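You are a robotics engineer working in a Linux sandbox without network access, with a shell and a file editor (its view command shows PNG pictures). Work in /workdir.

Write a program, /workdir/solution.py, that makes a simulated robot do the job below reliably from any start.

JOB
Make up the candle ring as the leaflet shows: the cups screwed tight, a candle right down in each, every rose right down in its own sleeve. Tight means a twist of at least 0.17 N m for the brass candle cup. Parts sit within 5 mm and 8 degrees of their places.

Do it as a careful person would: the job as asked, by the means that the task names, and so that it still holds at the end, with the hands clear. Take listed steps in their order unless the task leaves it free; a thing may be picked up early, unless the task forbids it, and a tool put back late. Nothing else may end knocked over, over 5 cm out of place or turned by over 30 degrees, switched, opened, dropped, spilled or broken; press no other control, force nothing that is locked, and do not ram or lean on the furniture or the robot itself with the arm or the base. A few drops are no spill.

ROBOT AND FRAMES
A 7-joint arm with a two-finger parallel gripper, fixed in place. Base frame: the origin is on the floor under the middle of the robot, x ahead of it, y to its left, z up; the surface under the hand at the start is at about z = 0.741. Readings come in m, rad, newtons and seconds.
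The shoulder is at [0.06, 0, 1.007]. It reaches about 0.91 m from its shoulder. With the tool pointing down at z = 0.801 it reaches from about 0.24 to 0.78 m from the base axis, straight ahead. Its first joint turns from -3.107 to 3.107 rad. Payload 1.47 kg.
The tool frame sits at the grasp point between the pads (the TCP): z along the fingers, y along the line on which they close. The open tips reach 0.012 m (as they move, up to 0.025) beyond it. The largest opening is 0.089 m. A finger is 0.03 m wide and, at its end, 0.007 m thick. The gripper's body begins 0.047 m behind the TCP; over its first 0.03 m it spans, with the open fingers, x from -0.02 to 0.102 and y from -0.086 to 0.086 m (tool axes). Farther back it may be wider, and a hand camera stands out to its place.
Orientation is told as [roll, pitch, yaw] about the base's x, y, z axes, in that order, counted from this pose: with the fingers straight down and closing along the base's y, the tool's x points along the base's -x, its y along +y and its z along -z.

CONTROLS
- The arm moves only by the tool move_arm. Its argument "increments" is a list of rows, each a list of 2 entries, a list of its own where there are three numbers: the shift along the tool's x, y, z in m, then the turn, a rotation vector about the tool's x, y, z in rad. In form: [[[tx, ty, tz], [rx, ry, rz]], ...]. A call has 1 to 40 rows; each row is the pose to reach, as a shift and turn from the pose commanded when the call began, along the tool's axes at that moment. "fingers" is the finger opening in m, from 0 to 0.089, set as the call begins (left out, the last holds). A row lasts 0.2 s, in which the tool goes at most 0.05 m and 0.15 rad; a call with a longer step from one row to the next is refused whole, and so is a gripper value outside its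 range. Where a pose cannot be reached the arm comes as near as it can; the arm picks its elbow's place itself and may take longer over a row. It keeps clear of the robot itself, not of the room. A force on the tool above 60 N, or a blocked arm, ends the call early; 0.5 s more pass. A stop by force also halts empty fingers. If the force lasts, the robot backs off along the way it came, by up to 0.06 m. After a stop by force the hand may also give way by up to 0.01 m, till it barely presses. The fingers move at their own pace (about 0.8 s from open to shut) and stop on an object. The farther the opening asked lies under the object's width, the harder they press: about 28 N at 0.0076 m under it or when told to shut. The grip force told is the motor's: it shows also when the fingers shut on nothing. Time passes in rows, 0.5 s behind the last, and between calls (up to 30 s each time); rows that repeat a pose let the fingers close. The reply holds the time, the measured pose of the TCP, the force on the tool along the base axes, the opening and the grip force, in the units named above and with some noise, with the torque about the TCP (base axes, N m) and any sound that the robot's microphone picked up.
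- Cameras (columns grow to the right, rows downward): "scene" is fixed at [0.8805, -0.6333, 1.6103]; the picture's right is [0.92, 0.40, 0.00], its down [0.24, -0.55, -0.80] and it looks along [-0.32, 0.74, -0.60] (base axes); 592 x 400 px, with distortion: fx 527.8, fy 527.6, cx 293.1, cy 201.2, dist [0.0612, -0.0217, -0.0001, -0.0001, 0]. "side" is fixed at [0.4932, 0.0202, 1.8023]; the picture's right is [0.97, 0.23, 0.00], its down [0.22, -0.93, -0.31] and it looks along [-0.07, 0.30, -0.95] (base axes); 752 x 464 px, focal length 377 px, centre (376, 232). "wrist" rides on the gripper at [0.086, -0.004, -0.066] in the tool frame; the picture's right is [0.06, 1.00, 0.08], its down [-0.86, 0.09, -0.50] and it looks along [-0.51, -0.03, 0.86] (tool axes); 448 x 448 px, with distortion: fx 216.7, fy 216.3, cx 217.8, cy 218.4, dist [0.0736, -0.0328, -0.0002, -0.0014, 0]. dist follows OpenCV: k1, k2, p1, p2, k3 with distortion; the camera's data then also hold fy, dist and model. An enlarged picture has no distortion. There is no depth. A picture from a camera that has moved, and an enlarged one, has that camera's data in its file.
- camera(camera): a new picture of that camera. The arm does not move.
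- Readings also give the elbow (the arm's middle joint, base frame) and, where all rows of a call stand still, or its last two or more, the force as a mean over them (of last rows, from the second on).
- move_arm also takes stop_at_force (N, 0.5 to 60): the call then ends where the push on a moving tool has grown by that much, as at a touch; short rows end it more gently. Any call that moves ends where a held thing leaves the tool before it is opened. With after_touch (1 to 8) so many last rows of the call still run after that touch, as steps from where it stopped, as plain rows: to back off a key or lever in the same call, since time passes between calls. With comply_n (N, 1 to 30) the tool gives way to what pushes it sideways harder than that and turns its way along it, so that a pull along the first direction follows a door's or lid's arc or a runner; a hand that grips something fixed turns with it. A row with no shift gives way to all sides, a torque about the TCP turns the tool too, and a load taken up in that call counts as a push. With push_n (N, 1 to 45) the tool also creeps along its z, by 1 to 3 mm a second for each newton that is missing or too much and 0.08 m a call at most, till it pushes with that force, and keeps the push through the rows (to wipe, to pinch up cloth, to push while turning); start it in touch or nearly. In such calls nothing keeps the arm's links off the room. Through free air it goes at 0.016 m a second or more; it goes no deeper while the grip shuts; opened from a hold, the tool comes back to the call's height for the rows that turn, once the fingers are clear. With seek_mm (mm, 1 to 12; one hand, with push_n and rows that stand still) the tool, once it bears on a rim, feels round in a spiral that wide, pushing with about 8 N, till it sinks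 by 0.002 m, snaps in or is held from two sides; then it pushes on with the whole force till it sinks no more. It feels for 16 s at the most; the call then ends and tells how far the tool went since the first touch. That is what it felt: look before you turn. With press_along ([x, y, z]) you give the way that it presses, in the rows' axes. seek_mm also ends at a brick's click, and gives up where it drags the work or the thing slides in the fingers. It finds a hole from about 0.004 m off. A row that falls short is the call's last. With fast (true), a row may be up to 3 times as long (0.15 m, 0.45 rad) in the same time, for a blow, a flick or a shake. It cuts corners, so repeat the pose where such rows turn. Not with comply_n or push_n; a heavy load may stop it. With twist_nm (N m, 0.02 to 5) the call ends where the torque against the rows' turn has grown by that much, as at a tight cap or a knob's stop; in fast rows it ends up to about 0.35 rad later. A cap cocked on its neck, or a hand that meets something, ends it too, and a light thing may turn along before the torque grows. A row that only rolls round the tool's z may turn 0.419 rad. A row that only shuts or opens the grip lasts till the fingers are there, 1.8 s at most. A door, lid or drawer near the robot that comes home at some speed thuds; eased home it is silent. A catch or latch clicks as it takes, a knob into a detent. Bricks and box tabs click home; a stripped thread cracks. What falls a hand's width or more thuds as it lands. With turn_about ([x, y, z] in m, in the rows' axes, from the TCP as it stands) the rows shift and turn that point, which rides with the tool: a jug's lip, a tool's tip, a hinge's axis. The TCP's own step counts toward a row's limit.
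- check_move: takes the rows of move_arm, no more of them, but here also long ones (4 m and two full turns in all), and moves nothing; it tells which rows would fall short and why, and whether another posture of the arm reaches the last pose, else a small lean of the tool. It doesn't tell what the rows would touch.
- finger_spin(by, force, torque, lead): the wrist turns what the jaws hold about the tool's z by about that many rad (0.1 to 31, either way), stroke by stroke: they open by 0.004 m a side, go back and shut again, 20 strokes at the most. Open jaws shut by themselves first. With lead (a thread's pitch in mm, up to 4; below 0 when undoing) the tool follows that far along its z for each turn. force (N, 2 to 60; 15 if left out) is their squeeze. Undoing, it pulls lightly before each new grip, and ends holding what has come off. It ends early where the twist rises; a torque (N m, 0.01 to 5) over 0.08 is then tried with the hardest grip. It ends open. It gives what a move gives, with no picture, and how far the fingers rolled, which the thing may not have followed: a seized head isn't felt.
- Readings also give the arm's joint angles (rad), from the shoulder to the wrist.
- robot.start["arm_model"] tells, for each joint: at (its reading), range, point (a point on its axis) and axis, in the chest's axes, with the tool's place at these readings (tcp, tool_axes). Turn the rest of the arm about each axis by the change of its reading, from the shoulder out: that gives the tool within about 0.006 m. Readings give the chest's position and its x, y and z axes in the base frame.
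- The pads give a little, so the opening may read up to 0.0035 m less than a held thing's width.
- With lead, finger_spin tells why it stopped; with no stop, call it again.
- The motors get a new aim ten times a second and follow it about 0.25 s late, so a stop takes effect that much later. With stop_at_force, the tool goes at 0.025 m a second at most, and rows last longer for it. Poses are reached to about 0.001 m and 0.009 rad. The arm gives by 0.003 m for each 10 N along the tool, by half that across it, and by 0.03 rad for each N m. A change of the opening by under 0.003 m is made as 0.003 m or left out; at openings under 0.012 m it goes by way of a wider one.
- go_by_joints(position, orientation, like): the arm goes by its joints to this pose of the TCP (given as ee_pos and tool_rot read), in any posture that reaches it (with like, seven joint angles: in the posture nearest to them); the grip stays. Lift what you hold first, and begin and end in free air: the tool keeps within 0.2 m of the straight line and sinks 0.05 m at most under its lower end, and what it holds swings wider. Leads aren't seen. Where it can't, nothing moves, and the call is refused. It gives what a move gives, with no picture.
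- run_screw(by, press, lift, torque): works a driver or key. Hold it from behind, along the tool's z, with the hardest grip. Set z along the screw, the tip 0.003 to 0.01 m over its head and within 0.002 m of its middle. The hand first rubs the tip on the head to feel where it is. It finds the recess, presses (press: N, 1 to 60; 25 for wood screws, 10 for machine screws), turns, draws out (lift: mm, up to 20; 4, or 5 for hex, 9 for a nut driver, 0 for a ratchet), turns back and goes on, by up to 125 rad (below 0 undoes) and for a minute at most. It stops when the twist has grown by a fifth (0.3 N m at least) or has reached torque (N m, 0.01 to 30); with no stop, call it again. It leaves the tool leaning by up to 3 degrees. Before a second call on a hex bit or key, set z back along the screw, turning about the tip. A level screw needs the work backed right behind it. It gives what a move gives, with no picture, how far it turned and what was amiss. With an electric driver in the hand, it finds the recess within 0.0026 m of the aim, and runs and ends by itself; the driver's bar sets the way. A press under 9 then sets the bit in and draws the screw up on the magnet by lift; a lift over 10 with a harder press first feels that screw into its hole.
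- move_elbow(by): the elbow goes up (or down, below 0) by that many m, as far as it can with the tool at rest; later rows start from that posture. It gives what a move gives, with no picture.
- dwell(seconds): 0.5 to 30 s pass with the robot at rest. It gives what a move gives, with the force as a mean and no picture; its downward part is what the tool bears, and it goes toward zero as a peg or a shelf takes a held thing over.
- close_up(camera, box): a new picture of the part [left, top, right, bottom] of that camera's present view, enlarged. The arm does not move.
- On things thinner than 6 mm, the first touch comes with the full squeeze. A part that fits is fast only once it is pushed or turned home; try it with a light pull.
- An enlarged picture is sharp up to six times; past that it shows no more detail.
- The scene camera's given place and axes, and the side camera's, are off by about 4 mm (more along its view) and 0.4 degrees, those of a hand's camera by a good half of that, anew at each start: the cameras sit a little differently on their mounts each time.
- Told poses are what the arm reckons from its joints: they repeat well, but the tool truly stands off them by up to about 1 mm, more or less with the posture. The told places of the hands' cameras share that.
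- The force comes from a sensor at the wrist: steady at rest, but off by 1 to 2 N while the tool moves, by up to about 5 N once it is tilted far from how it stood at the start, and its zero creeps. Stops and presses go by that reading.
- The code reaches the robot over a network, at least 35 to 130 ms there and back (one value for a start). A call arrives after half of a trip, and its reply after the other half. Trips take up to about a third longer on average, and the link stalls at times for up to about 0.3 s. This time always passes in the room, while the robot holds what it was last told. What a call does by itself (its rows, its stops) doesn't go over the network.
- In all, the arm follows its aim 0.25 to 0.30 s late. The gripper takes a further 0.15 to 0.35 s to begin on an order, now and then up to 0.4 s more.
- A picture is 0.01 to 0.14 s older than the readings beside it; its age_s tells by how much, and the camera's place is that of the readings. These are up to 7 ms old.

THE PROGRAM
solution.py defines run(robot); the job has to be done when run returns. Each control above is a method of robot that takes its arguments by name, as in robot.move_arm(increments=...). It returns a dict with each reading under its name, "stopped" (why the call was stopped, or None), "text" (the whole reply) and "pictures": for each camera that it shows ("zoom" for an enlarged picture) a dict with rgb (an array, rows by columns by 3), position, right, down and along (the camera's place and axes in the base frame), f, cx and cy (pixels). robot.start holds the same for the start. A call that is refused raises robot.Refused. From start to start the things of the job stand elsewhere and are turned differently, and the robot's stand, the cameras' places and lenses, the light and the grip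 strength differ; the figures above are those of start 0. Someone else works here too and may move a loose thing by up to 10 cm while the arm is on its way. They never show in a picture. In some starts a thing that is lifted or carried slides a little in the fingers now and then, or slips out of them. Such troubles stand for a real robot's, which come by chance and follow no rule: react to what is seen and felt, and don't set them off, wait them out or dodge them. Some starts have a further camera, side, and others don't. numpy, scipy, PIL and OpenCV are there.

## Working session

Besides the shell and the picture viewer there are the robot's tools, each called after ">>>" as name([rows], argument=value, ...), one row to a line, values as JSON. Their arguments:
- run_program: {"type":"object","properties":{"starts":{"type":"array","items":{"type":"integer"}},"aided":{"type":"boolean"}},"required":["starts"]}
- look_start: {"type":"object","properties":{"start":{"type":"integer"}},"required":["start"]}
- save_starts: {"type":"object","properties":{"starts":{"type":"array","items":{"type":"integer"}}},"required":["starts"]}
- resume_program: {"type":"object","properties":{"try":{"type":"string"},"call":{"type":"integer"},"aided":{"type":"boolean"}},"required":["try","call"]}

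Start 0 reads:
time_s: 0.0
ee_pos: [0.4587, 0.0085, 1.0238]
tool_rot: [-0.002, 0.0, 0.002]
ft_force: [0.0, 0.0, 0.0]
torque: [0.0, 0.0, 0.0]
grip_width: 0.0887
grip_force: 0.0
joint angles: [1.452, -0.771, -1.061, 2.107, -0.66, 1.497, -2.543]
elbow: [0.0831, -0.1899, 1.2351]
chest position: [0.0, -0.0001, 1.0069]
chest axes: [[1.0, -0.0003, 0.0], [0.0003, 1.0, 0.0], [0.0, 0.0, 1.0]]
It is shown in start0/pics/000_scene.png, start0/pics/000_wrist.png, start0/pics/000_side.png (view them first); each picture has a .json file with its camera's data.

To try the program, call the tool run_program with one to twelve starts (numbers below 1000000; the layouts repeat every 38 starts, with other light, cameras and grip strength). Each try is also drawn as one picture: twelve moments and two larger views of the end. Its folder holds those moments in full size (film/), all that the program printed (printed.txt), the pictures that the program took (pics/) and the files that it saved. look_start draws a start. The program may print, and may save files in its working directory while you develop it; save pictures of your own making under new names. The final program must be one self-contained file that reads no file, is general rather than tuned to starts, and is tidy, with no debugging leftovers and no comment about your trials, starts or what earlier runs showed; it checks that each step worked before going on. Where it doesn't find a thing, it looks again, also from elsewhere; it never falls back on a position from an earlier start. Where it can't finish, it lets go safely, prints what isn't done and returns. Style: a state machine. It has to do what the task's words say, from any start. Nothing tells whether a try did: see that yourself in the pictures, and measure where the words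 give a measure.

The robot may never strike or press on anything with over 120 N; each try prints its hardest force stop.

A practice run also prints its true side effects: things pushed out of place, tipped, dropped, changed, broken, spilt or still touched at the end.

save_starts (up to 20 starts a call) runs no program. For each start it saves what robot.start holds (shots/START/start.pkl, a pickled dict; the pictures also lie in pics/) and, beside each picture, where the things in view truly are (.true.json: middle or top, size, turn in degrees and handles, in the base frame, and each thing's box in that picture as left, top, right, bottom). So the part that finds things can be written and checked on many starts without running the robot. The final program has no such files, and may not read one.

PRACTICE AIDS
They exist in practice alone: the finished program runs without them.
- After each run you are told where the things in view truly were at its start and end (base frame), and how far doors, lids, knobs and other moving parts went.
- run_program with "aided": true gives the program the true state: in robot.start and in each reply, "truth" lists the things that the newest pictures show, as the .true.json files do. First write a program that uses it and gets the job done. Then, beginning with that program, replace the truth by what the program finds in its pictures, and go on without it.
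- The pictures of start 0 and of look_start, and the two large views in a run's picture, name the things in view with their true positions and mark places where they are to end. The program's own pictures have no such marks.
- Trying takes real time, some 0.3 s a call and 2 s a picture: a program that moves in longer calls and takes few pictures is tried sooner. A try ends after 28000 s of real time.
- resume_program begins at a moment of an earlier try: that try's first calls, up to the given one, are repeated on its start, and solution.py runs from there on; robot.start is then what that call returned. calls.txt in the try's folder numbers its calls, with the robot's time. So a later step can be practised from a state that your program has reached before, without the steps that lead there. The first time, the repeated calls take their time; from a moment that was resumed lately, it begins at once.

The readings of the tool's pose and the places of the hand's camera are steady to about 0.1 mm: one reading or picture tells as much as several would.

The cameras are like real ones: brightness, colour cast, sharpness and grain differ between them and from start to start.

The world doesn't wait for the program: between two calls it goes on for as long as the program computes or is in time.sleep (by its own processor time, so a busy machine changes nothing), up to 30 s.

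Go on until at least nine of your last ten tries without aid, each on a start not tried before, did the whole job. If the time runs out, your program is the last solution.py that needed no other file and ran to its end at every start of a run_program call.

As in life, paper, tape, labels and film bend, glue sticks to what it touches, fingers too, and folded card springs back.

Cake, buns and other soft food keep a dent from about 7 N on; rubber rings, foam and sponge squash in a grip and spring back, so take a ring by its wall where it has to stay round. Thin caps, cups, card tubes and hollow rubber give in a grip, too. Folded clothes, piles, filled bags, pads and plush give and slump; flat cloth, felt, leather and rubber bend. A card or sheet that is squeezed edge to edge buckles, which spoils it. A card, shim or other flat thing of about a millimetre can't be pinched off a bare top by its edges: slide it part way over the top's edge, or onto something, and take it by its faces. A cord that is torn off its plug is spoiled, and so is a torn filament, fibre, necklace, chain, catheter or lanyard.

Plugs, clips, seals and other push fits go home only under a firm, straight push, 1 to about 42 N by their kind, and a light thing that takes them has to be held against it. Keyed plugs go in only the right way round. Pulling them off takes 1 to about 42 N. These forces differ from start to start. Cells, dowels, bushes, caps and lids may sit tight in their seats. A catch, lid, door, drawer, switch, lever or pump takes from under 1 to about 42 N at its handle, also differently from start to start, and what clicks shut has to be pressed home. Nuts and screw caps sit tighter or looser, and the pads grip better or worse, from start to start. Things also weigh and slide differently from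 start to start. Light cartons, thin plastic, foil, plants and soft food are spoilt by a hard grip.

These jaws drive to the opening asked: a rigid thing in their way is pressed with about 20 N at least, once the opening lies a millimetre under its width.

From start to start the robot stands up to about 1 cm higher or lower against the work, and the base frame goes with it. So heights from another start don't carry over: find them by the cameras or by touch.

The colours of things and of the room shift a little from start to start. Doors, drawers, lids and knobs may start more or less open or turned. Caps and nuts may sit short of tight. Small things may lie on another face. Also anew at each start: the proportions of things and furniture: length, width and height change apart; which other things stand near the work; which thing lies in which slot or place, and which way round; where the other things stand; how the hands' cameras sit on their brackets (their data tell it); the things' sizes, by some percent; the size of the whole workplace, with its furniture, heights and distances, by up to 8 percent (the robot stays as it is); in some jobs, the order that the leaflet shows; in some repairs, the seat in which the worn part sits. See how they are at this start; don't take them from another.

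```bash
cd /workdir; ls -laR . | head -50; cat start0/pics/*.json; nproc; free -g; python3 -c "import cv2, scipy, numpy; print(cv2.__version__, scipy.__version__, numpy.__version__)"; pip list 2>/dev/null
```

```text
.:
total 16
drwxr-xr-x  4 agent agent 4096 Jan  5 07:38 .
drwxr-xr-x 22 root  root  4096 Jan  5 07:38 ..
drwxr-xr-x  2 agent agent 4096 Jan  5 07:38 pics
drwxr-xr-x  3 agent agent 4096 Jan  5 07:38 start0

./pics:
total 8
drwxr-xr-x 2 agent agent 4096 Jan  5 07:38 .
drwxr-xr-x 4 agent agent 4096 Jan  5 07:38 ..

./start0:
total 12
drwxr-xr-x 3 agent agent 4096 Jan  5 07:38 .
drwxr-xr-x 4 agent agent 4096 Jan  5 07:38 ..
drwxr-xr-x 2 agent agent 4096 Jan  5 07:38 pics

./start0/pics:
total 1216
drwxr-xr-x 2 agent agent   4096 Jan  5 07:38 .
drwxr-xr-x 3 agent agent   4096 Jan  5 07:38 ..
-rw-r--r-- 1 agent agent    277 Jan  1  1970 000_scene.json
-rw-r--r-- 1 agent agent 389656 Jan  1  1970 000_scene.png
-rw-r--r-- 1 agent agent    196 Jan  1  1970 000_side.json
-rw-r--r-- 1 agent agent 543640 Jan  1  1970 000_side.png
-rw-r--r-- 1 agent agent    278 Jan  1  1970 000_wrist.json
-rw-r--r-- 1 agent agent 284758 Jan  1  1970 000_wrist.png
{"position": [0.8805, -0.6333, 1.6103], "right": [0.9186, 0.3952, 0.0], "down": [0.2362, -0.549, -0.8018], "along": [-0.3169, 0.7365, -0.5976], "f": 527.8, "cx": 293.1, "cy": 201.2, "fy": 527.6, "dist": [0.0612, -0.0217, -0.0001, -0.0001, 0], "model": "radial", "age_s": 0.034}{"position": [0.4932, 0.0202, 1.8023], "right": [0.9738, 0.2275, 0.0], "down": [0.2163, -0.9258, -0.3099], "along": [-0.0705, 0.3017, -0.9508], "f": 377.2, "cx": 376.0, "cy": 232.0, "age_s": 0.03}{"position": [0.3736, 0.0037, 1.0916], "right": [-0.0665, 0.9946, -0.08], "down": [0.8598, 0.0978, 0.5013], "along": [0.5064, -0.0354, -0.8616], "f": 216.7, "cx":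 217.8, "cy": 218.4, "fy": 216.3, "dist": [0.0736, -0.0328, -0.0002, -0.0014, 0], "model": "radial", "age_s": 0.039}2
               total        used        free      shared  buff/cache   available
Mem:               3           0           3           0           0           3
Swap:              0           0           0
4.12.0 1.16.1 2.3.5
```

View /workdir/start0/pics/000_scene.png

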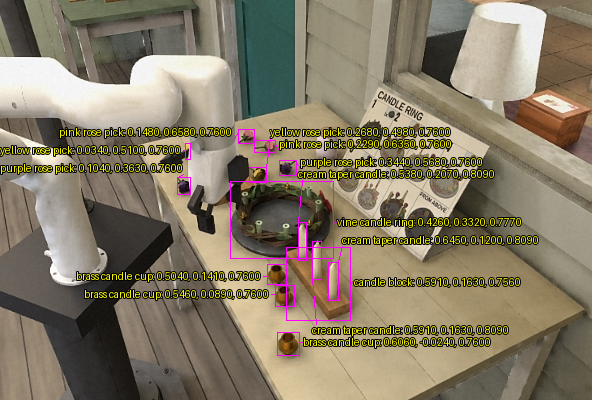

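View /workdir/start0/pics/000_wrist.png

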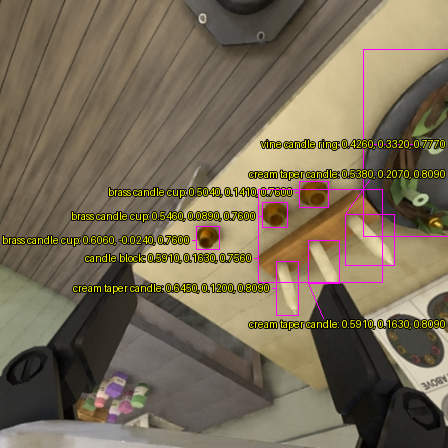

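View /workdir/start0/pics/000_side.png

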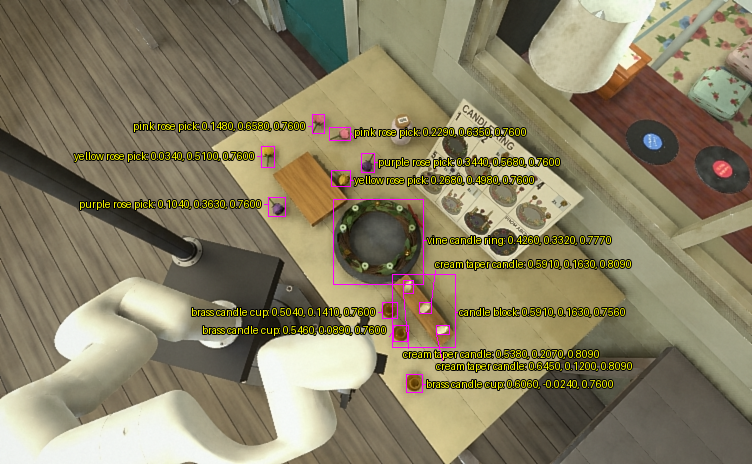

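>>> save_starts(starts=[0,1,2,3,4,5,6,7,8,9,10,11,12,13,14,15,16,17,18,19])

```text
shots/0: start.pkl, pics/000_scene.true.json, pics/000_wrist.true.json, pics/000_side.true.json
shots/1: start.pkl, pics/000_scene.true.json, pics/000_wrist.true.json, pics/000_side.true.json
shots/2: start.pkl, pics/000_scene.true.json, pics/000_wrist.true.json, pics/000_side.true.json
shots/3: start.pkl, pics/000_scene.true.json, pics/000_wrist.true.json, pics/000_side.true.json
shots/4: start.pkl, pics/000_scene.true.json, pics/000_wrist.true.json, pics/000_side.true.json
shots/5: start.pkl, 
shots/6: start.pkl, pics/000_scene.true.json, pics/000_wrist.true.json, pics/000_side.true.json
shots/7: start.pkl, pics/000_scene.true.json, pics/000_wrist.true.json, pics/000_side.true.json
shots/8: start.pkl, pics/000_scene.true.json, pics/000_wrist.true.json, pics/000_side.true.json
shots/9: start.pkl, pics/000_scene.true.json, pics/000_wrist.true.json, pics/000_side.true.json
shots/10: start.pkl, pics/000_scene.true.json, pics/000_wrist.true.json, pics/000_side.true.json
shots/11: start.pkl, pics/000_scene.true.json, pics/000_wrist.true.json, pics/000_side.true.json
shots/12: start.pkl, pics/000_scene.true.json, pics/000_wrist.true.json, pics/000_side.true.json
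shots/13: start.pkl, pics/000_scene.true.json, pics/000_wrist.true.json, pics/000_side.true.json
shots/14: start.pkl, 
shots/15: start.pkl, pics/000_scene.true.json, pics/000_wrist.true.json, pics/000_side.true.json
shots/16: start.pkl, pics/000_scene.true.json, pics/000_wrist.true.json, pics/000_side.true.json
shots/17: start.pkl, pics/000_scene.true.json, pics/000_wrist.true.json, pics/000_side.true.json
shots/18: start.pkl, pics/000_scene.true.json, pics/000_wrist.true.json, pics/000_side.true.json
shots/19: start.pkl, pics/000_scene.true.json, pics/000_wrist.true.json, pics/000_side.true.json
```

>>> look_start(start=1)

```text
time_s: 0.0
ee_pos: [0.3843, -0.0565, 1.1567]
tool_rot: [0.002, -0.002, 0.002]
ft_force: [0.0, 0.0, 0.0]
torque: [0.0, 0.0, 0.0]
grip_width: 0.0888
grip_force: 0.1
joint angles: [-1.564, -0.836, 0.742, 1.878, 0.56, 1.895, 2.323]
elbow: [0.0941, 0.192, 1.2321]
chest position: [-0.0001, 0.0, 1.0071]
chest axes: [[1.0, 0.0004, 0.0], [-0.0004, 1.0, 0.0], [0.0, 0.0, 1.0]]
pictures: runs/002_start1/pics/000_scene.png, runs/002_start1/pics/000_wrist.png, runs/002_start1/pics/000_side.png
```

```bash
cd /workdir; ls shots/0 shots/0/pics shots/5 shots/5/pics; cat shots/0/pics/000_side.true.json; echo; python3 -c "
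import pickle
d=pickle.load(open('shots/0/start.pkl','rb'))
for k,v in d.items():
    if k!='pictures': print(k,v)
    else:
        for c,p in v.items(): print(c,{a:(b if a!='rgb' else b.shape) for a,b in p.items()})
d=pickle.load(open('shots/5/start.pkl','rb'))
for k,v in d.items():
    if k!='pictures': print(k,v)
    else:
        for c,p in v.items(): print(c,{a:(b if a!='rgb' else b.shape) for a,b in p.items()})
"
```

```text
shots/0:
pics
start.pkl

shots/0/pics:
000_scene.json
000_scene.png
000_scene.true.json
000_side.json
000_side.png
000_side.true.json
000_wrist.json
000_wrist.png
000_wrist.true.json

shots/5:
pics
start.pkl

shots/5/pics:
000_scene.json
000_scene.png
000_side.json
000_side.png
000_wrist.json
000_wrist.png
{"time_s": 0.0, "things": [{"name": "vine candle ring", "centre": [0.426, 0.332, 0.777], "size": [0.259, 0.262, 0.072], "yaw": 133.0, "tilt": 0, "foot_top_z": [0.741, 0.813], "box": [333, 199, 423, 284]}, {"name": "cream taper candle", "centre": [0.538, 0.207, 0.809], "size": [0.019, 0.019, 0.117], "yaw": -86.0, "tilt": 0, "foot_top_z": [0.751, 0.868], "box": [403, 280, 413, 293]}, {"name": "cream taper candle", "centre": [0.591, 0.163, 0.809], "size": [0.019, 0.019, 0.117], "yaw": 178.0, "tilt": 0, "foot_top_z": [0.751, 0.868], "box": [419, 302, 431, 313]}, {"name": "cream taper candle", "centre": [0.645, 0.12, 0.809], "size": [0.019, 0.019, 0.117], "yaw": -66.0, "tilt": 0, "foot_top_z": [0.751, 0.868], "box": [436, 325, 449, 334]}, {"name": "pink rose pick", "centre": [0.229, 0.635, 0.76], "size": [0.037, 0.037, 0.065], "yaw": 128.0, "tilt": 90, "foot_top_z": [0.741, 0.778], "box": [329, 127, 350, 140]}, {"name": "yellow rose pick", "centre": [0.034, 0.51, 0.76], "size": [0.037, 0.037, 0.065], "yaw": -163.0, "tilt": 90, "foot_top_z": [0.741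, 0.778], "box": [261, 146, 274, 167]}, {"name": "purple rose pick", "centre": [0.344, 0.568, 0.76], "size": [0.037, 0.037, 0.065], "yaw": -11.0, "tilt": 90, "foot_top_z": [0.741, 0.778], "box": [361, 153, 374, 172]}, {"name": "purple rose pick", "centre": [0.104, 0.363, 0.76], "size": [0.037, 0.037, 0.065], "yaw": 54.0, "tilt": 90, "foot_top_z": [0.741, 0.778], "box": [268, 197, 285, 216]}, {"name": "yellow rose pick", "centre": [0.268, 0.498, 0.76], "size": [0.037, 0.037, 0.065], "yaw": 63.0, "tilt": 90, "foot_top_z": [0.741, 0.778], "box": [331, 170, 350, 186]}, {"name": "pink rose pick", "centre": [0.148, 0.658, 0.76], "size": [0.037, 0.037, 0.065], "yaw": 175.0, "tilt": 90, "foot_top_z": [0.741, 0.778], "box": [312, 114, 324, 133]}, {"name": "brass candle cup", "centre": [0.504, 0.141, 0.76], "size": [0.041, 0.041, 0.037], "yaw": -122.0, "tilt": 0, "foot_top_z": [0.741, 0.778], "box": [382, 302, 397, 318]}, {"name": "brass candle cup", "centre": [0.546, 0.089, 0.76], "size": [0.041, 0.041, 0.037], "yaw": -57.0, "tilt": 0, "foot_top_z": [0.741, 0.778], "box": [393, 325, 408, 341]}, {"name": "brass candle cup", "centre": [0.606, -0.024, 0.76], "size": [0.041, 0.041, 0.037], "yaw": -62.0, "tilt": 0, "foot_top_z": [0.741, 0.778], "box": [406, 374, 422, 392]}, {"name": "candle block", "centre": [0.591, 0.163, 0.756], "size": [0.203, 0.052, 0.029], "yaw": -39.0, "tilt": 0, "foot_top_z": [0.741, 0.77], "box": [392, 274, 455, 347]}]}
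stopped None
text time_s: 0.0
ee_pos: [0.4587, 0.0085, 1.0238]
tool_rot: [-0.002, 0.0, 0.002]
ft_force: [0.0, 0.0, 0.0]
torque: [0.0, 0.0, 0.0]
grip_width: 0.0887
grip_force: 0.0
joint angles: [1.452, -0.771, -1.061, 2.107, -0.66, 1.497, -2.543]
elbow: [0.0831, -0.1899, 1.2351]
chest position: [0.0, -0.0001, 1.0069]
chest axes: [[1.0, -0.0003, 0.0], [0.0003, 1.0, 0.0], [0.0, 0.0, 1.0]]
time_s 0.0
ee_pos [0.4587, 0.0085, 1.0238]
tool_rot [-0.002, 0.0, 0.002]
ft_force [0.0, 0.0, 0.0]
torque [0.0, 0.0, 0.0]
grip_width 0.0887
grip_force 0.0
joint angles [1.452, -0.771, -1.061, 2.107, -0.66, 1.497, -2.543]
elbow [0.0831, -0.1899, 1.2351]
chest position [0.0, -0.0001, 1.0069]
chest axes [[1.0, -0.0003, 0.0], [0.0003, 1.0, 0.0], [0.0, 0.0, 1.0]]
scene {'position': array([ 0.8805, -0.6333,  1.6103]), 'right': array([0.9186, 0.3952, 0.    ]), 'down': array([ 0.2362, -0.549 , -0.8018]), 'along': array([-0.3169,  0.7365, -0.5976]), 'f': 527.8, 'cx': 293.1, 'cy': 201.2, 'fy': 527.6, 'dist': array([ 0.0612, -0.0217, -0.0001, -0.0001,  0.    ]), 'model': 'radial', 'age_s': 0.034, 'rgb': (400, 592, 3)}
wrist {'position': array([0.3736, 0.0037, 1.0916]), 'right': array([-0.0665,  0.9946, -0.08  ]), 'down': array([0.8598, 0.0978, 0.5013]), 'along': array([ 0.5064, -0.0354, -0.8616]), 'f': 216.7, 'cx': 217.8, 'cy': 218.4, 'fy': 216.3, 'dist': array([ 0.0736, -0.0328, -0.0002, -0.0014,  0.    ]), 'model': 'radial', 'age_s': 0.039, 'rgb': (448, 448, 3)}
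side {'position': array([0.4932, 0.0202, 1.8023]), 'right': array([0.9738, 0.2275, 0.    ]), 'down': array([ 0.2163, -0.9258, -0.3099]), 'along': array([-0.0705,  0.3017, -0.9508]), 'f': 377.2, 'cx': 376.0, 'cy': 232.0, 'age_s': 0.03, 'rgb': (464, 752, 3)}
arm_model {'at': [1.45142, -0.77178, -1.06116, 2.10731, -0.65921, 1.49784, -2.54277], 'range': [[-3.05433, 3.05433], [-2.02458, 2.05949], [-3.05433, 3.05433], [-0.05236, 3.15905], [-3.05433, 3.05433], [-1.65806, 3.10669], [-3.05433, 3.05433]], 'point': [[0.06, 0.0, 0.0], [0.06, 0.0, 0.0], [0.0357, -0.2029, 0.21], [0.0833, -0.1901, 0.2278], [0.3957, -0.0338, 0.2637], [0.3957, -0.0338, 0.2637], [0.4585, 0.0089, 0.1667]], 'axis': [[0.0, 0.0, 1.0], [-0.9929, 0.1191, 0.0], [-0.0831, -0.6925, 0.7167], [-0.4099, 0.6792, 0.6088], [0.8232, 0.563, -0.0739], [-0.5647, 0.8253, -0.0025], [0.0006, -0.0026, -1.0]], 'slides': [False, False, False, False, False, False, False], 'tcp': [0.4586, 0.0085, 0.0169], 'tool_axes': [[-1.0, -0.0013, -0.0006], [-0.0013, 1.0, -0.0026], [0.0006, -0.0026, -1.0]]}
stopped None
text time_s: 0.0
ee_pos: [0.4163, 0.3341, 0.9528]
tool_rot: [0.0, 0.0, 0.0]
ft_force: [0.0, 0.0, 0.0]
torque: [0.0, 0.0, 0.0]
grip_width: 0.0887
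grip_force: 0.1
joint angles: [0.691, 0.075, 0.063, 1.993, -0.005, 1.073, -2.384]
elbow: [0.115, 0.0501, 1.295]
chest position: [0.0001, -0.0, 1.0071]
chest axes: [[1.0, 0.0004, 0.0], [-0.0004, 1.0, 0.0], [0.0, 0.0, 1.0]]
time_s 0.0
ee_pos [0.4163, 0.3341, 0.9528]
tool_rot [0.0, 0.0, 0.0]
ft_force [0.0, 0.0, 0.0]
torque [0.0, 0.0, 0.0]
grip_width 0.0887
grip_force 0.1
joint angles [0.691, 0.075, 0.063, 1.993, -0.005, 1.073, -2.384]
elbow [0.115, 0.0501, 1.295]
chest position [0.0001, -0.0, 1.0071]
chest axes [[1.0, 0.0004, 0.0], [-0.0004, 1.0, 0.0], [0.0, 0.0, 1.0]]
scene {'position': array([-0.4106,  0.4741,  1.3119]), 'right': array([-0.1774, -0.9841,  0.    ]), 'down': array([-0.5693,  0.1026, -0.8157]), 'along': array([ 0.8028, -0.1447, -0.5785]), 'f': 479.3, 'cx': 301.1, 'cy': 204.6, 'fy': 479.6, 'dist': array([ 0.0105, -0.0132, -0.0006, -0.0001,  0.    ]), 'model': 'radial', 'age_s': 0.036, 'rgb': (400, 592, 3)}
wrist {'position': array([0.3331, 0.3326, 1.0194]), 'right': array([ 0.0391,  0.9988, -0.0313]), 'down': array([ 0.8775, -0.0193,  0.4791]), 'along': array([ 0.4779, -0.0462, -0.8772]), 'f': 193.3, 'cx': 223.2, 'cy': 215.3, 'fy': 193.0, 'dist': array([ 0.0997, -0.0301,  0.0002, -0.0006,  0.    ]), 'model': 'radial', 'age_s': 0.024, 'rgb': (448, 448, 3)}
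side {'position': array([0.4821, 0.0908, 1.7498]), 'right': array([0.9997, 0.0232, 0.    ]), 'down': array([ 0.0225, -0.9682, -0.249 ]), 'along': array([-0.0058,  0.249 , -0.9685]), 'f': 524.2, 'cx': 376.0, 'cy': 232.0, 'age_s': 0.031, 'rgb': (464, 752, 3)}
arm_model {'at': [0.69098, 0.07575, 0.06336, 1.99299, -0.00524, 1.07285, -2.38482], 'range': [[-3.05433, 3.05433], [-2.02458, 2.05949], [-3.05433, 3.05433], [-0.05236, 3.15905], [-3.05433, 3.05433], [-1.65806, 3.10669], [-3.05433, 3.05433]], 'point': [[0.06, 0.0, 0.0], [0.06, 0.0, 0.0], [0.0771, 0.0141, 0.2922], [0.1152, 0.05, 0.2882], [0.3612, 0.2817, 0.1928], [0.3612, 0.2817, 0.1928], [0.4165, 0.3339, 0.0958]], 'axis': [[0.0, 0.0, 1.0], [-0.6373, 0.7706, 0.0], [0.0583, 0.0482, 0.9971], [-0.6847, 0.7288, 0.0048], [0.6388, 0.6033, -0.4775], [-0.6865, 0.7271, 0.0001], [0.0001, 0.0003, -1.0]], 'slides': [False, False, False, False, False, False, False], 'tcp': [0.4165, 0.3339, -0.054], 'tool_axes': [[-1.0, 0.0001, -0.0001], [0.0001, 1.0, 0.0003], [0.0001, 0.0003, -1.0]]}
```

View /workdir/runs/002_start1/pics/000_scene.png

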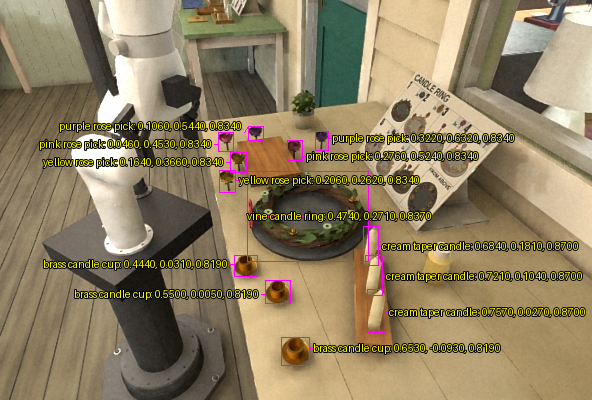

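View /workdir/runs/002_start1/pics/000_side.png

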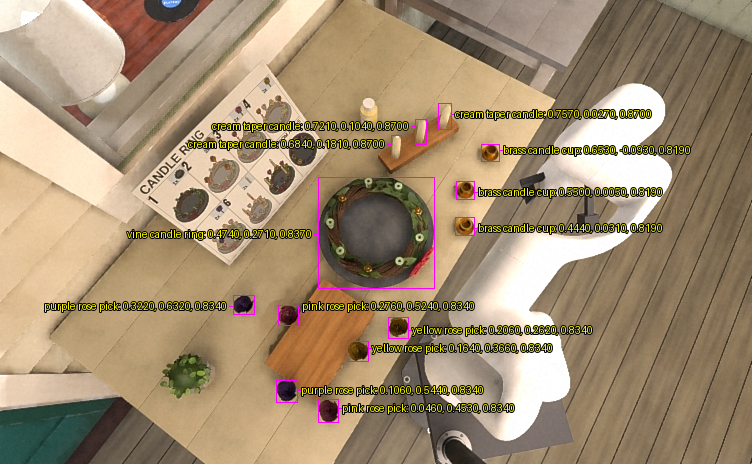

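```bash
cd /workdir; cat > summ.py <<'E'
import json,glob,sys,os,pickle
import numpy as np
for s in map(int,sys.argv[1:]):
    th={}
    for f in glob.glob(f'shots/{s}/pics/*.true.json'):
        for t in json.load(open(f))['things']:
            th[(t['name'],tuple(t['centre']))]=t
    d=pickle.load(open(f'shots/{s}/start.pkl','rb'))
    print('==',s,d['ee_pos'],d['tool_rot'],list(d['pictures']), d['joint angles'], d['pictures']['wrist']['f'])
    for k in sorted(th):
        t=th[k]; print('  ',t['name'],t['centre'],t['size'],t['yaw'],t['tilt'],t['foot_top_z'],'r=%.2f'%np.hypot(t['centre'][0]-0.06,t['centre'][1]), {a:b for a,b in t.items() if a not in ('name','centre','size','yaw','tilt','foot_top_z','box')})
E
python3 summ.py 1 2 3 4 6 7
```

```text
== 1 [0.3843, -0.0565, 1.1567] [0.002, -0.002, 0.002] ['scene', 'wrist', 'side'] [-1.564, -0.836, 0.742, 1.878, 0.56, 1.895, 2.323] 200.9
   brass candle cup [0.444, 0.031, 0.819] [0.05, 0.05, 0.037] -83.0 0 [0.801, 0.838] r=0.39 {}
   brass candle cup [0.55, 0.005, 0.819] [0.05, 0.05, 0.037] 127.0 0 [0.801, 0.838] r=0.49 {}
   brass candle cup [0.653, -0.093, 0.819] [0.05, 0.05, 0.037] 66.0 0 [0.801, 0.838] r=0.60 {}
   cream taper candle [0.684, 0.181, 0.87] [0.023, 0.023, 0.118] 0.0 0 [0.811, 0.929] r=0.65 {}
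   cream taper candle [0.721, 0.104, 0.87] [0.023, 0.023, 0.118] 41.0 0 [0.811, 0.929] r=0.67 {}
   cream taper candle [0.757, 0.027, 0.87] [0.023, 0.023, 0.118] -130.0 0 [0.811, 0.929] r=0.70 {}
   pink rose pick [0.046, 0.453, 0.834] [0.045, 0.045, 0.066] 139.0 0 [0.801, 0.867] r=0.45 {}
   pink rose pick [0.276, 0.524, 0.834] [0.045, 0.045, 0.066] -48.0 0 [0.801, 0.867] r=0.57 {}
   purple rose pick [0.106, 0.544, 0.834] [0.045, 0.045, 0.066] 147.0 0 [0.801, 0.867] r=0.55 {}
   purple rose pick [0.322, 0.632, 0.834] [0.045, 0.045, 0.066] -162.0 0 [0.801, 0.867] r=0.68 {}
   vine candle ring [0.474, 0.271, 0.837] [0.318, 0.322, 0.073] -49.0 0 [0.801, 0.874] r=0.49 {}
   yellow rose pick [0.164, 0.366, 0.834] [0.045, 0.045, 0.066] -12.0 0 [0.801, 0.867] r=0.38 {}
   yellow rose pick [0.206, 0.262, 0.834] [0.045, 0.045, 0.066] -139.0 0 [0.801, 0.867] r=0.30 {}
== 2 [0.4277, 0.2543, 1.0808] [0.0, 0.0, 0.0] ['scene', 'wrist', 'side'] [0.621, -0.106, -0.014, 1.833, -0.002, 1.415, -2.534] 191.7
   brass candle cup [0.41, 0.143, 0.748] [0.044, 0.044, 0.035] 77.0 0 [0.731, 0.766] r=0.38 {}
   brass candle cup [0.506, 0.048, 0.748] [0.044, 0.044, 0.035] -162.0 0 [0.731, 0.766] r=0.45 {}
   brass candle cup [0.562, 0.138, 0.748] [0.044, 0.044, 0.035] -13.0 0 [0.731, 0.766] r=0.52 {}
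   candle block [0.616, 0.203, 0.745] [0.218, 0.055, 0.028] -42.0 0 [0.731, 0.759] r=0.59 {}
   cream taper candle [0.561, 0.252, 0.796] [0.02, 0.02, 0.112] 44.0 0 [0.74, 0.852] r=0.56 {}
   cream taper candle [0.616, 0.203, 0.796] [0.02, 0.02, 0.112] -173.0 0 [0.74, 0.852] r=0.59 {}
   cream taper candle [0.672, 0.153, 0.796] [0.02, 0.02, 0.112] -30.0 0 [0.74, 0.852] r=0.63 {}
   pink rose pick [0.02, 0.441, 0.762] [0.04, 0.04, 0.062] 1.0 0 [0.731, 0.793] r=0.44 {}
   pink rose pick [0.195, 0.277, 0.762] [0.04, 0.04, 0.062] 141.0 0 [0.731, 0.793] r=0.31 {}
   purple rose pick [0.131, 0.339, 0.762] [0.04, 0.04, 0.062] 166.0 0 [0.731, 0.793] r=0.35 {}
   purple rose pick [0.269, 0.476, 0.744] [0.04, 0.04, 0.062] -119.0 68 [0.708, 0.78] r=0.52 {}
   vine candle ring [0.373, 0.336, 0.765] [0.277, 0.28, 0.069] -58.0 0 [0.731, 0.799] r=0.46 {}
   yellow rose pick [-0.006, 0.623, 0.762] [0.04, 0.04, 0.062] 85.0 0 [0.731, 0.793] r=0.63 {}
   yellow rose pick [0.261, 0.66, 0.762] [0.04, 0.04, 0.062] 156.0 0 [0.731, 0.793] r=0.69 {}
== 3 [0.3824, -0.1682, 1.0699] [0.0, 0.0, 0.0] ['scene', 'wrist', 'side'] [-0.586, -0.393, 0.086, 2.131, 0.033, 1.401, 2.628] 181.6
   brass candle cup [0.336, -0.442, 0.731] [0.042, 0.042, 0.036] -60.0 0 [0.713, 0.749] r=0.52 {}
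   brass candle cup [0.347, -0.611, 0.731] [0.042, 0.042, 0.036] 42.0 0 [0.713, 0.749] r=0.68 {}
   brass candle cup [0.375, -0.38, 0.731] [0.042, 0.042, 0.036] -91.0 0 [0.713, 0.749] r=0.49 {}
   candle block [0.454, -0.443, 0.727] [0.209, 0.053, 0.029] -113.0 0 [0.713, 0.742] r=0.59 {}
   cream taper candle [0.427, -0.509, 0.78] [0.02, 0.02, 0.115] 62.0 0 [0.722, 0.837] r=0.63 {}
   cream taper candle [0.454, -0.443, 0.78] [0.02, 0.02, 0.115] -86.0 0 [0.722, 0.837] r=0.59 {}
   cream taper candle [0.481, -0.377, 0.78] [0.02, 0.02, 0.115] -130.0 0 [0.722, 0.837] r=0.57 {}
   pink rose pick [0.293, 0.152, 0.732] [0.038, 0.038, 0.064] 179.0 90 [0.713, 0.751] r=0.28 {}
   pink rose pick [0.312, 0.059, 0.732] [0.038, 0.038, 0.064] 90.0 90 [0.713, 0.751] r=0.26 {}
   purple rose pick [0.369, 0.248, 0.732] [0.038, 0.038, 0.064] -50.0 90 [0.713, 0.751] r=0.40 {}
   purple rose pick [0.609, 0.047, 0.732] [0.038, 0.038, 0.064] -158.0 90 [0.713, 0.751] r=0.55 {}
   vine candle ring [0.457, -0.159, 0.748] [0.265, 0.268, 0.071] 74.0 0 [0.713, 0.784] r=0.43 {}
   yellow rose pick [0.31, 0.241, 0.732] [0.038, 0.038, 0.064] -113.0 90 [0.713, 0.751] r=0.35 {}
   yellow rose pick [0.632, 0.144, 0.732] [0.038, 0.038, 0.064] 37.0 90 [0.713, 0.751] r=0.59 {}
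== 4 [0.3723, 0.1221, 1.0921] [0.002, -0.001, -0.002] ['scene', 'wrist', 'side'] [1.216, -0.621, -0.592, 2.122, -0.33, 1.553, -2.419] 179.4
   brass candle cup [0.228, -0.365, 0.76] [0.044, 0.044, 0.044] 77.0 0 [0.738, 0.782] r=0.40 {}
   brass candle cup [0.328, -0.198, 0.76] [0.044, 0.044, 0.044] 40.0 0 [0.738, 0.782] r=0.33 {}
   brass candle cup [0.399, -0.332, 0.76] [0.044, 0.044, 0.044] -87.0 0 [0.738, 0.782] r=0.47 {}
   cream taper candle [0.488, -0.226, 0.819] [0.021, 0.021, 0.14] 105.0 0 [0.749, 0.889] r=0.48 {}
   cream taper candle [0.506, -0.298, 0.819] [0.021, 0.021, 0.14] -105.0 0 [0.749, 0.889] r=0.54 {}
   cream taper candle [0.523, -0.371, 0.819] [0.021, 0.021, 0.14] -106.0 0 [0.749, 0.889] r=0.59 {}
   pink rose pick [0.313, 0.278, 0.758] [0.04, 0.04, 0.078] 27.0 90 [0.733, 0.782] r=0.38 {}
   pink rose pick [0.478, 0.356, 0.777] [0.04, 0.04, 0.078] 173.0 7 [0.735, 0.818] r=0.55 {}
   purple rose pick [0.416, 0.428, 0.758] [0.04, 0.04, 0.078] -140.0 90 [0.738, 0.778] r=0.56 {}
   purple rose pick [0.532, 0.155, 0.758] [0.04, 0.04, 0.078] -111.0 90 [0.738, 0.778] r=0.50 {}
   rose pick block [0.41, 0.251, 0.754] [0.22, 0.14, 0.033] -96.0 0 [0.738, 0.77] r=0.43 {}
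   terracotta pot [0.634, 0.273, 0.785] [0.109, 0.109, 0.095] 7.0 0 [0.738, 0.833] r=0.64 {}
   vine candle ring [0.437, -0.036, 0.781] [0.28, 0.283, 0.086] -103.0 0 [0.738, 0.824] r=0.38 {}
   yellow rose pick [0.253, 0.156, 0.758] [0.04, 0.04, 0.078] 50.0 90 [0.738, 0.778] r=0.25 {}
   yellow rose pick [0.286, 0.318, 0.757] [0.04, 0.04, 0.078] -81.0 90 [0.733, 0.782] r=0.39 {}
== 6 [0.3431, 0.399, 1.0746] [0.0, 0.0, 0.002] ['scene', 'wrist', 'side'] [0.922, 0.035, 0.033, 1.693, -0.002, 1.415, -2.189] 215.5
   brass candle cup [0.509, 0.236, 0.815] [0.045, 0.045, 0.038] 30.0 0 [0.796, 0.834] r=0.51 {}
   brass candle cup [0.563, 0.06, 0.815] [0.045, 0.045, 0.038] 7.0 0 [0.796, 0.834] r=0.51 {}
   brass candle cup [0.577, 0.141, 0.815] [0.045, 0.045, 0.038] -120.0 0 [0.796, 0.834] r=0.54 {}
   candle block [0.678, 0.256, 0.811] [0.226, 0.057, 0.03] -75.0 0 [0.796, 0.826] r=0.67 {}
   candle ring leaflet [0.624, 0.625, 0.934] [0.425, 0.178, 0.277] -43.0 0 [0.796, 1.073] r=0.84 {}
   cream taper candle [0.658, 0.33, 0.866] [0.021, 0.021, 0.121] 120.0 0 [0.806, 0.927] r=0.68 {}
   cream taper candle [0.678, 0.256, 0.866] [0.021, 0.021, 0.121] -139.0 0 [0.806, 0.927] r=0.67 {}
   cream taper candle [0.697, 0.182, 0.866] [0.021, 0.021, 0.121] -133.0 0 [0.806, 0.927] r=0.66 {}
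   pink rose pick [-0.01, 0.632, 0.829] [0.041, 0.041, 0.067] 134.0 0 [0.796, 0.863] r=0.64 {}
   pink rose pick [0.248, 0.343, 0.829] [0.041, 0.041, 0.067] 99.0 0 [0.796, 0.863] r=0.39 {}
   purple rose pick [0.284, 0.73, 0.829] [0.041, 0.041, 0.067] 34.0 0 [0.796, 0.863] r=0.76 {}
   purple rose pick [0.335, 0.67, 0.829] [0.041, 0.041, 0.067] -57.0 0 [0.796, 0.863] r=0.72 {}
   rose pick block [0.188, 0.588, 0.81] [0.226, 0.144, 0.028] -46.0 0 [0.796, 0.824] r=0.60 {}
   vine candle ring [0.425, 0.398, 0.833] [0.287, 0.29, 0.075] -31.0 0 [0.796, 0.87] r=0.54 {}
   yellow rose pick [0.165, 0.436, 0.829] [0.041, 0.041, 0.067] 61.0 0 [0.796, 0.863] r=0.45 {}
   yellow rose pick [0.346, 0.588, 0.829] [0.041, 0.041, 0.067] -35.0 0 [0.796, 0.863] r=0.65 {}
== 7 [0.4525, -0.0986, 0.9952] [0.0, 0.0, -0.002] ['scene', 'wrist', 'side'] [-1.768, -0.88, 1.133, 2.143, 0.775, 1.499, 2.243] 210.9
   brass candle cup [0.547, 0.087, 0.705] [0.039, 0.039, 0.032] -18.0 0 [0.689, 0.721] r=0.49 {}
   brass candle cup [0.659, 0.034, 0.705] [0.039, 0.039, 0.032] -65.0 0 [0.689, 0.721] r=0.60 {}
   brass candle cup [0.674, -0.098, 0.705] [0.039, 0.039, 0.032] -157.0 0 [0.689, 0.721] r=0.62 {}
   cream taper candle [0.732, 0.057, 0.748] [0.018, 0.018, 0.102] 139.0 0 [0.697, 0.799] r=0.67 {}
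   cream taper candle [0.733, 0.124, 0.748] [0.018, 0.018, 0.102] 146.0 0 [0.697, 0.799] r=0.68 {}
   cream taper candle [0.734, 0.191, 0.748] [0.018, 0.018, 0.102] 105.0 0 [0.697, 0.799] r=0.70 {}
   pink rose pick [0.431, 0.622, 0.717] [0.036, 0.036, 0.057] 59.0 0 [0.689, 0.746] r=0.72 {}
   pink rose pick [0.472, 0.198, 0.717] [0.036, 0.036, 0.057] 141.0 0 [0.689, 0.746] r=0.46 {}
   purple rose pick [0.263, 0.555, 0.717] [0.036, 0.036, 0.057] 65.0 0 [0.689, 0.746] r=0.59 {}
   purple rose pick [0.283, 0.388, 0.717] [0.036, 0.036, 0.057] -38.0 0 [0.689, 0.746] r=0.45 {}
   vine candle ring [0.588, 0.332, 0.72] [0.249, 0.252, 0.063] -50.0 0 [0.689, 0.752] r=0.62 {}
   yellow rose pick [0.376, 0.277, 0.717] [0.036, 0.036, 0.057] -34.0 0 [0.689, 0.746] r=0.42 {}
   yellow rose pick [0.463, 0.547, 0.717] [0.036, 0.036, 0.057] -62.0 0 [0.689, 0.746] r=0.68 {}
```

```bash
cd /workdir; cat > mont.py <<'E'
import sys
from PIL import Image, ImageDraw
out=sys.argv[1]; cols=int(sys.argv[2]); sc=float(sys.argv[3]); fs=sys.argv[4:]
ims=[Image.open(f).convert('RGB') for f in fs]
ims=[i.resize((int(i.width*sc),int(i.height*sc)),Image.LANCZOS) for i in ims]
w=max(i.width for i in ims);h=max(i.height for i in ims)
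rows=(len(ims)+cols-1)//cols
M=Image.new('RGB',(w*cols,h*rows))
for k,i in enumerate(ims):
    M.paste(i,((k%cols)*w,(k//cols)*h))
    ImageDraw.Draw(M).text(((k%cols)*w+3,(k//cols)*h+3),fs[k][-34:],fill=(255,255,0))
M.save(out)
E
mkdir -p v; python3 mont.py v/m.png 3 1 $(for i in 0 1 2 3 4 5 6 7 8; do echo shots/$i/pics/000_scene.png; done)
python3 mont.py v/m2.png 3 1 $(for i in 9 10 11 12 13 14 15 16 17; do echo shots/$i/pics/000_scene.png; done)
```

```text
(no output)
```

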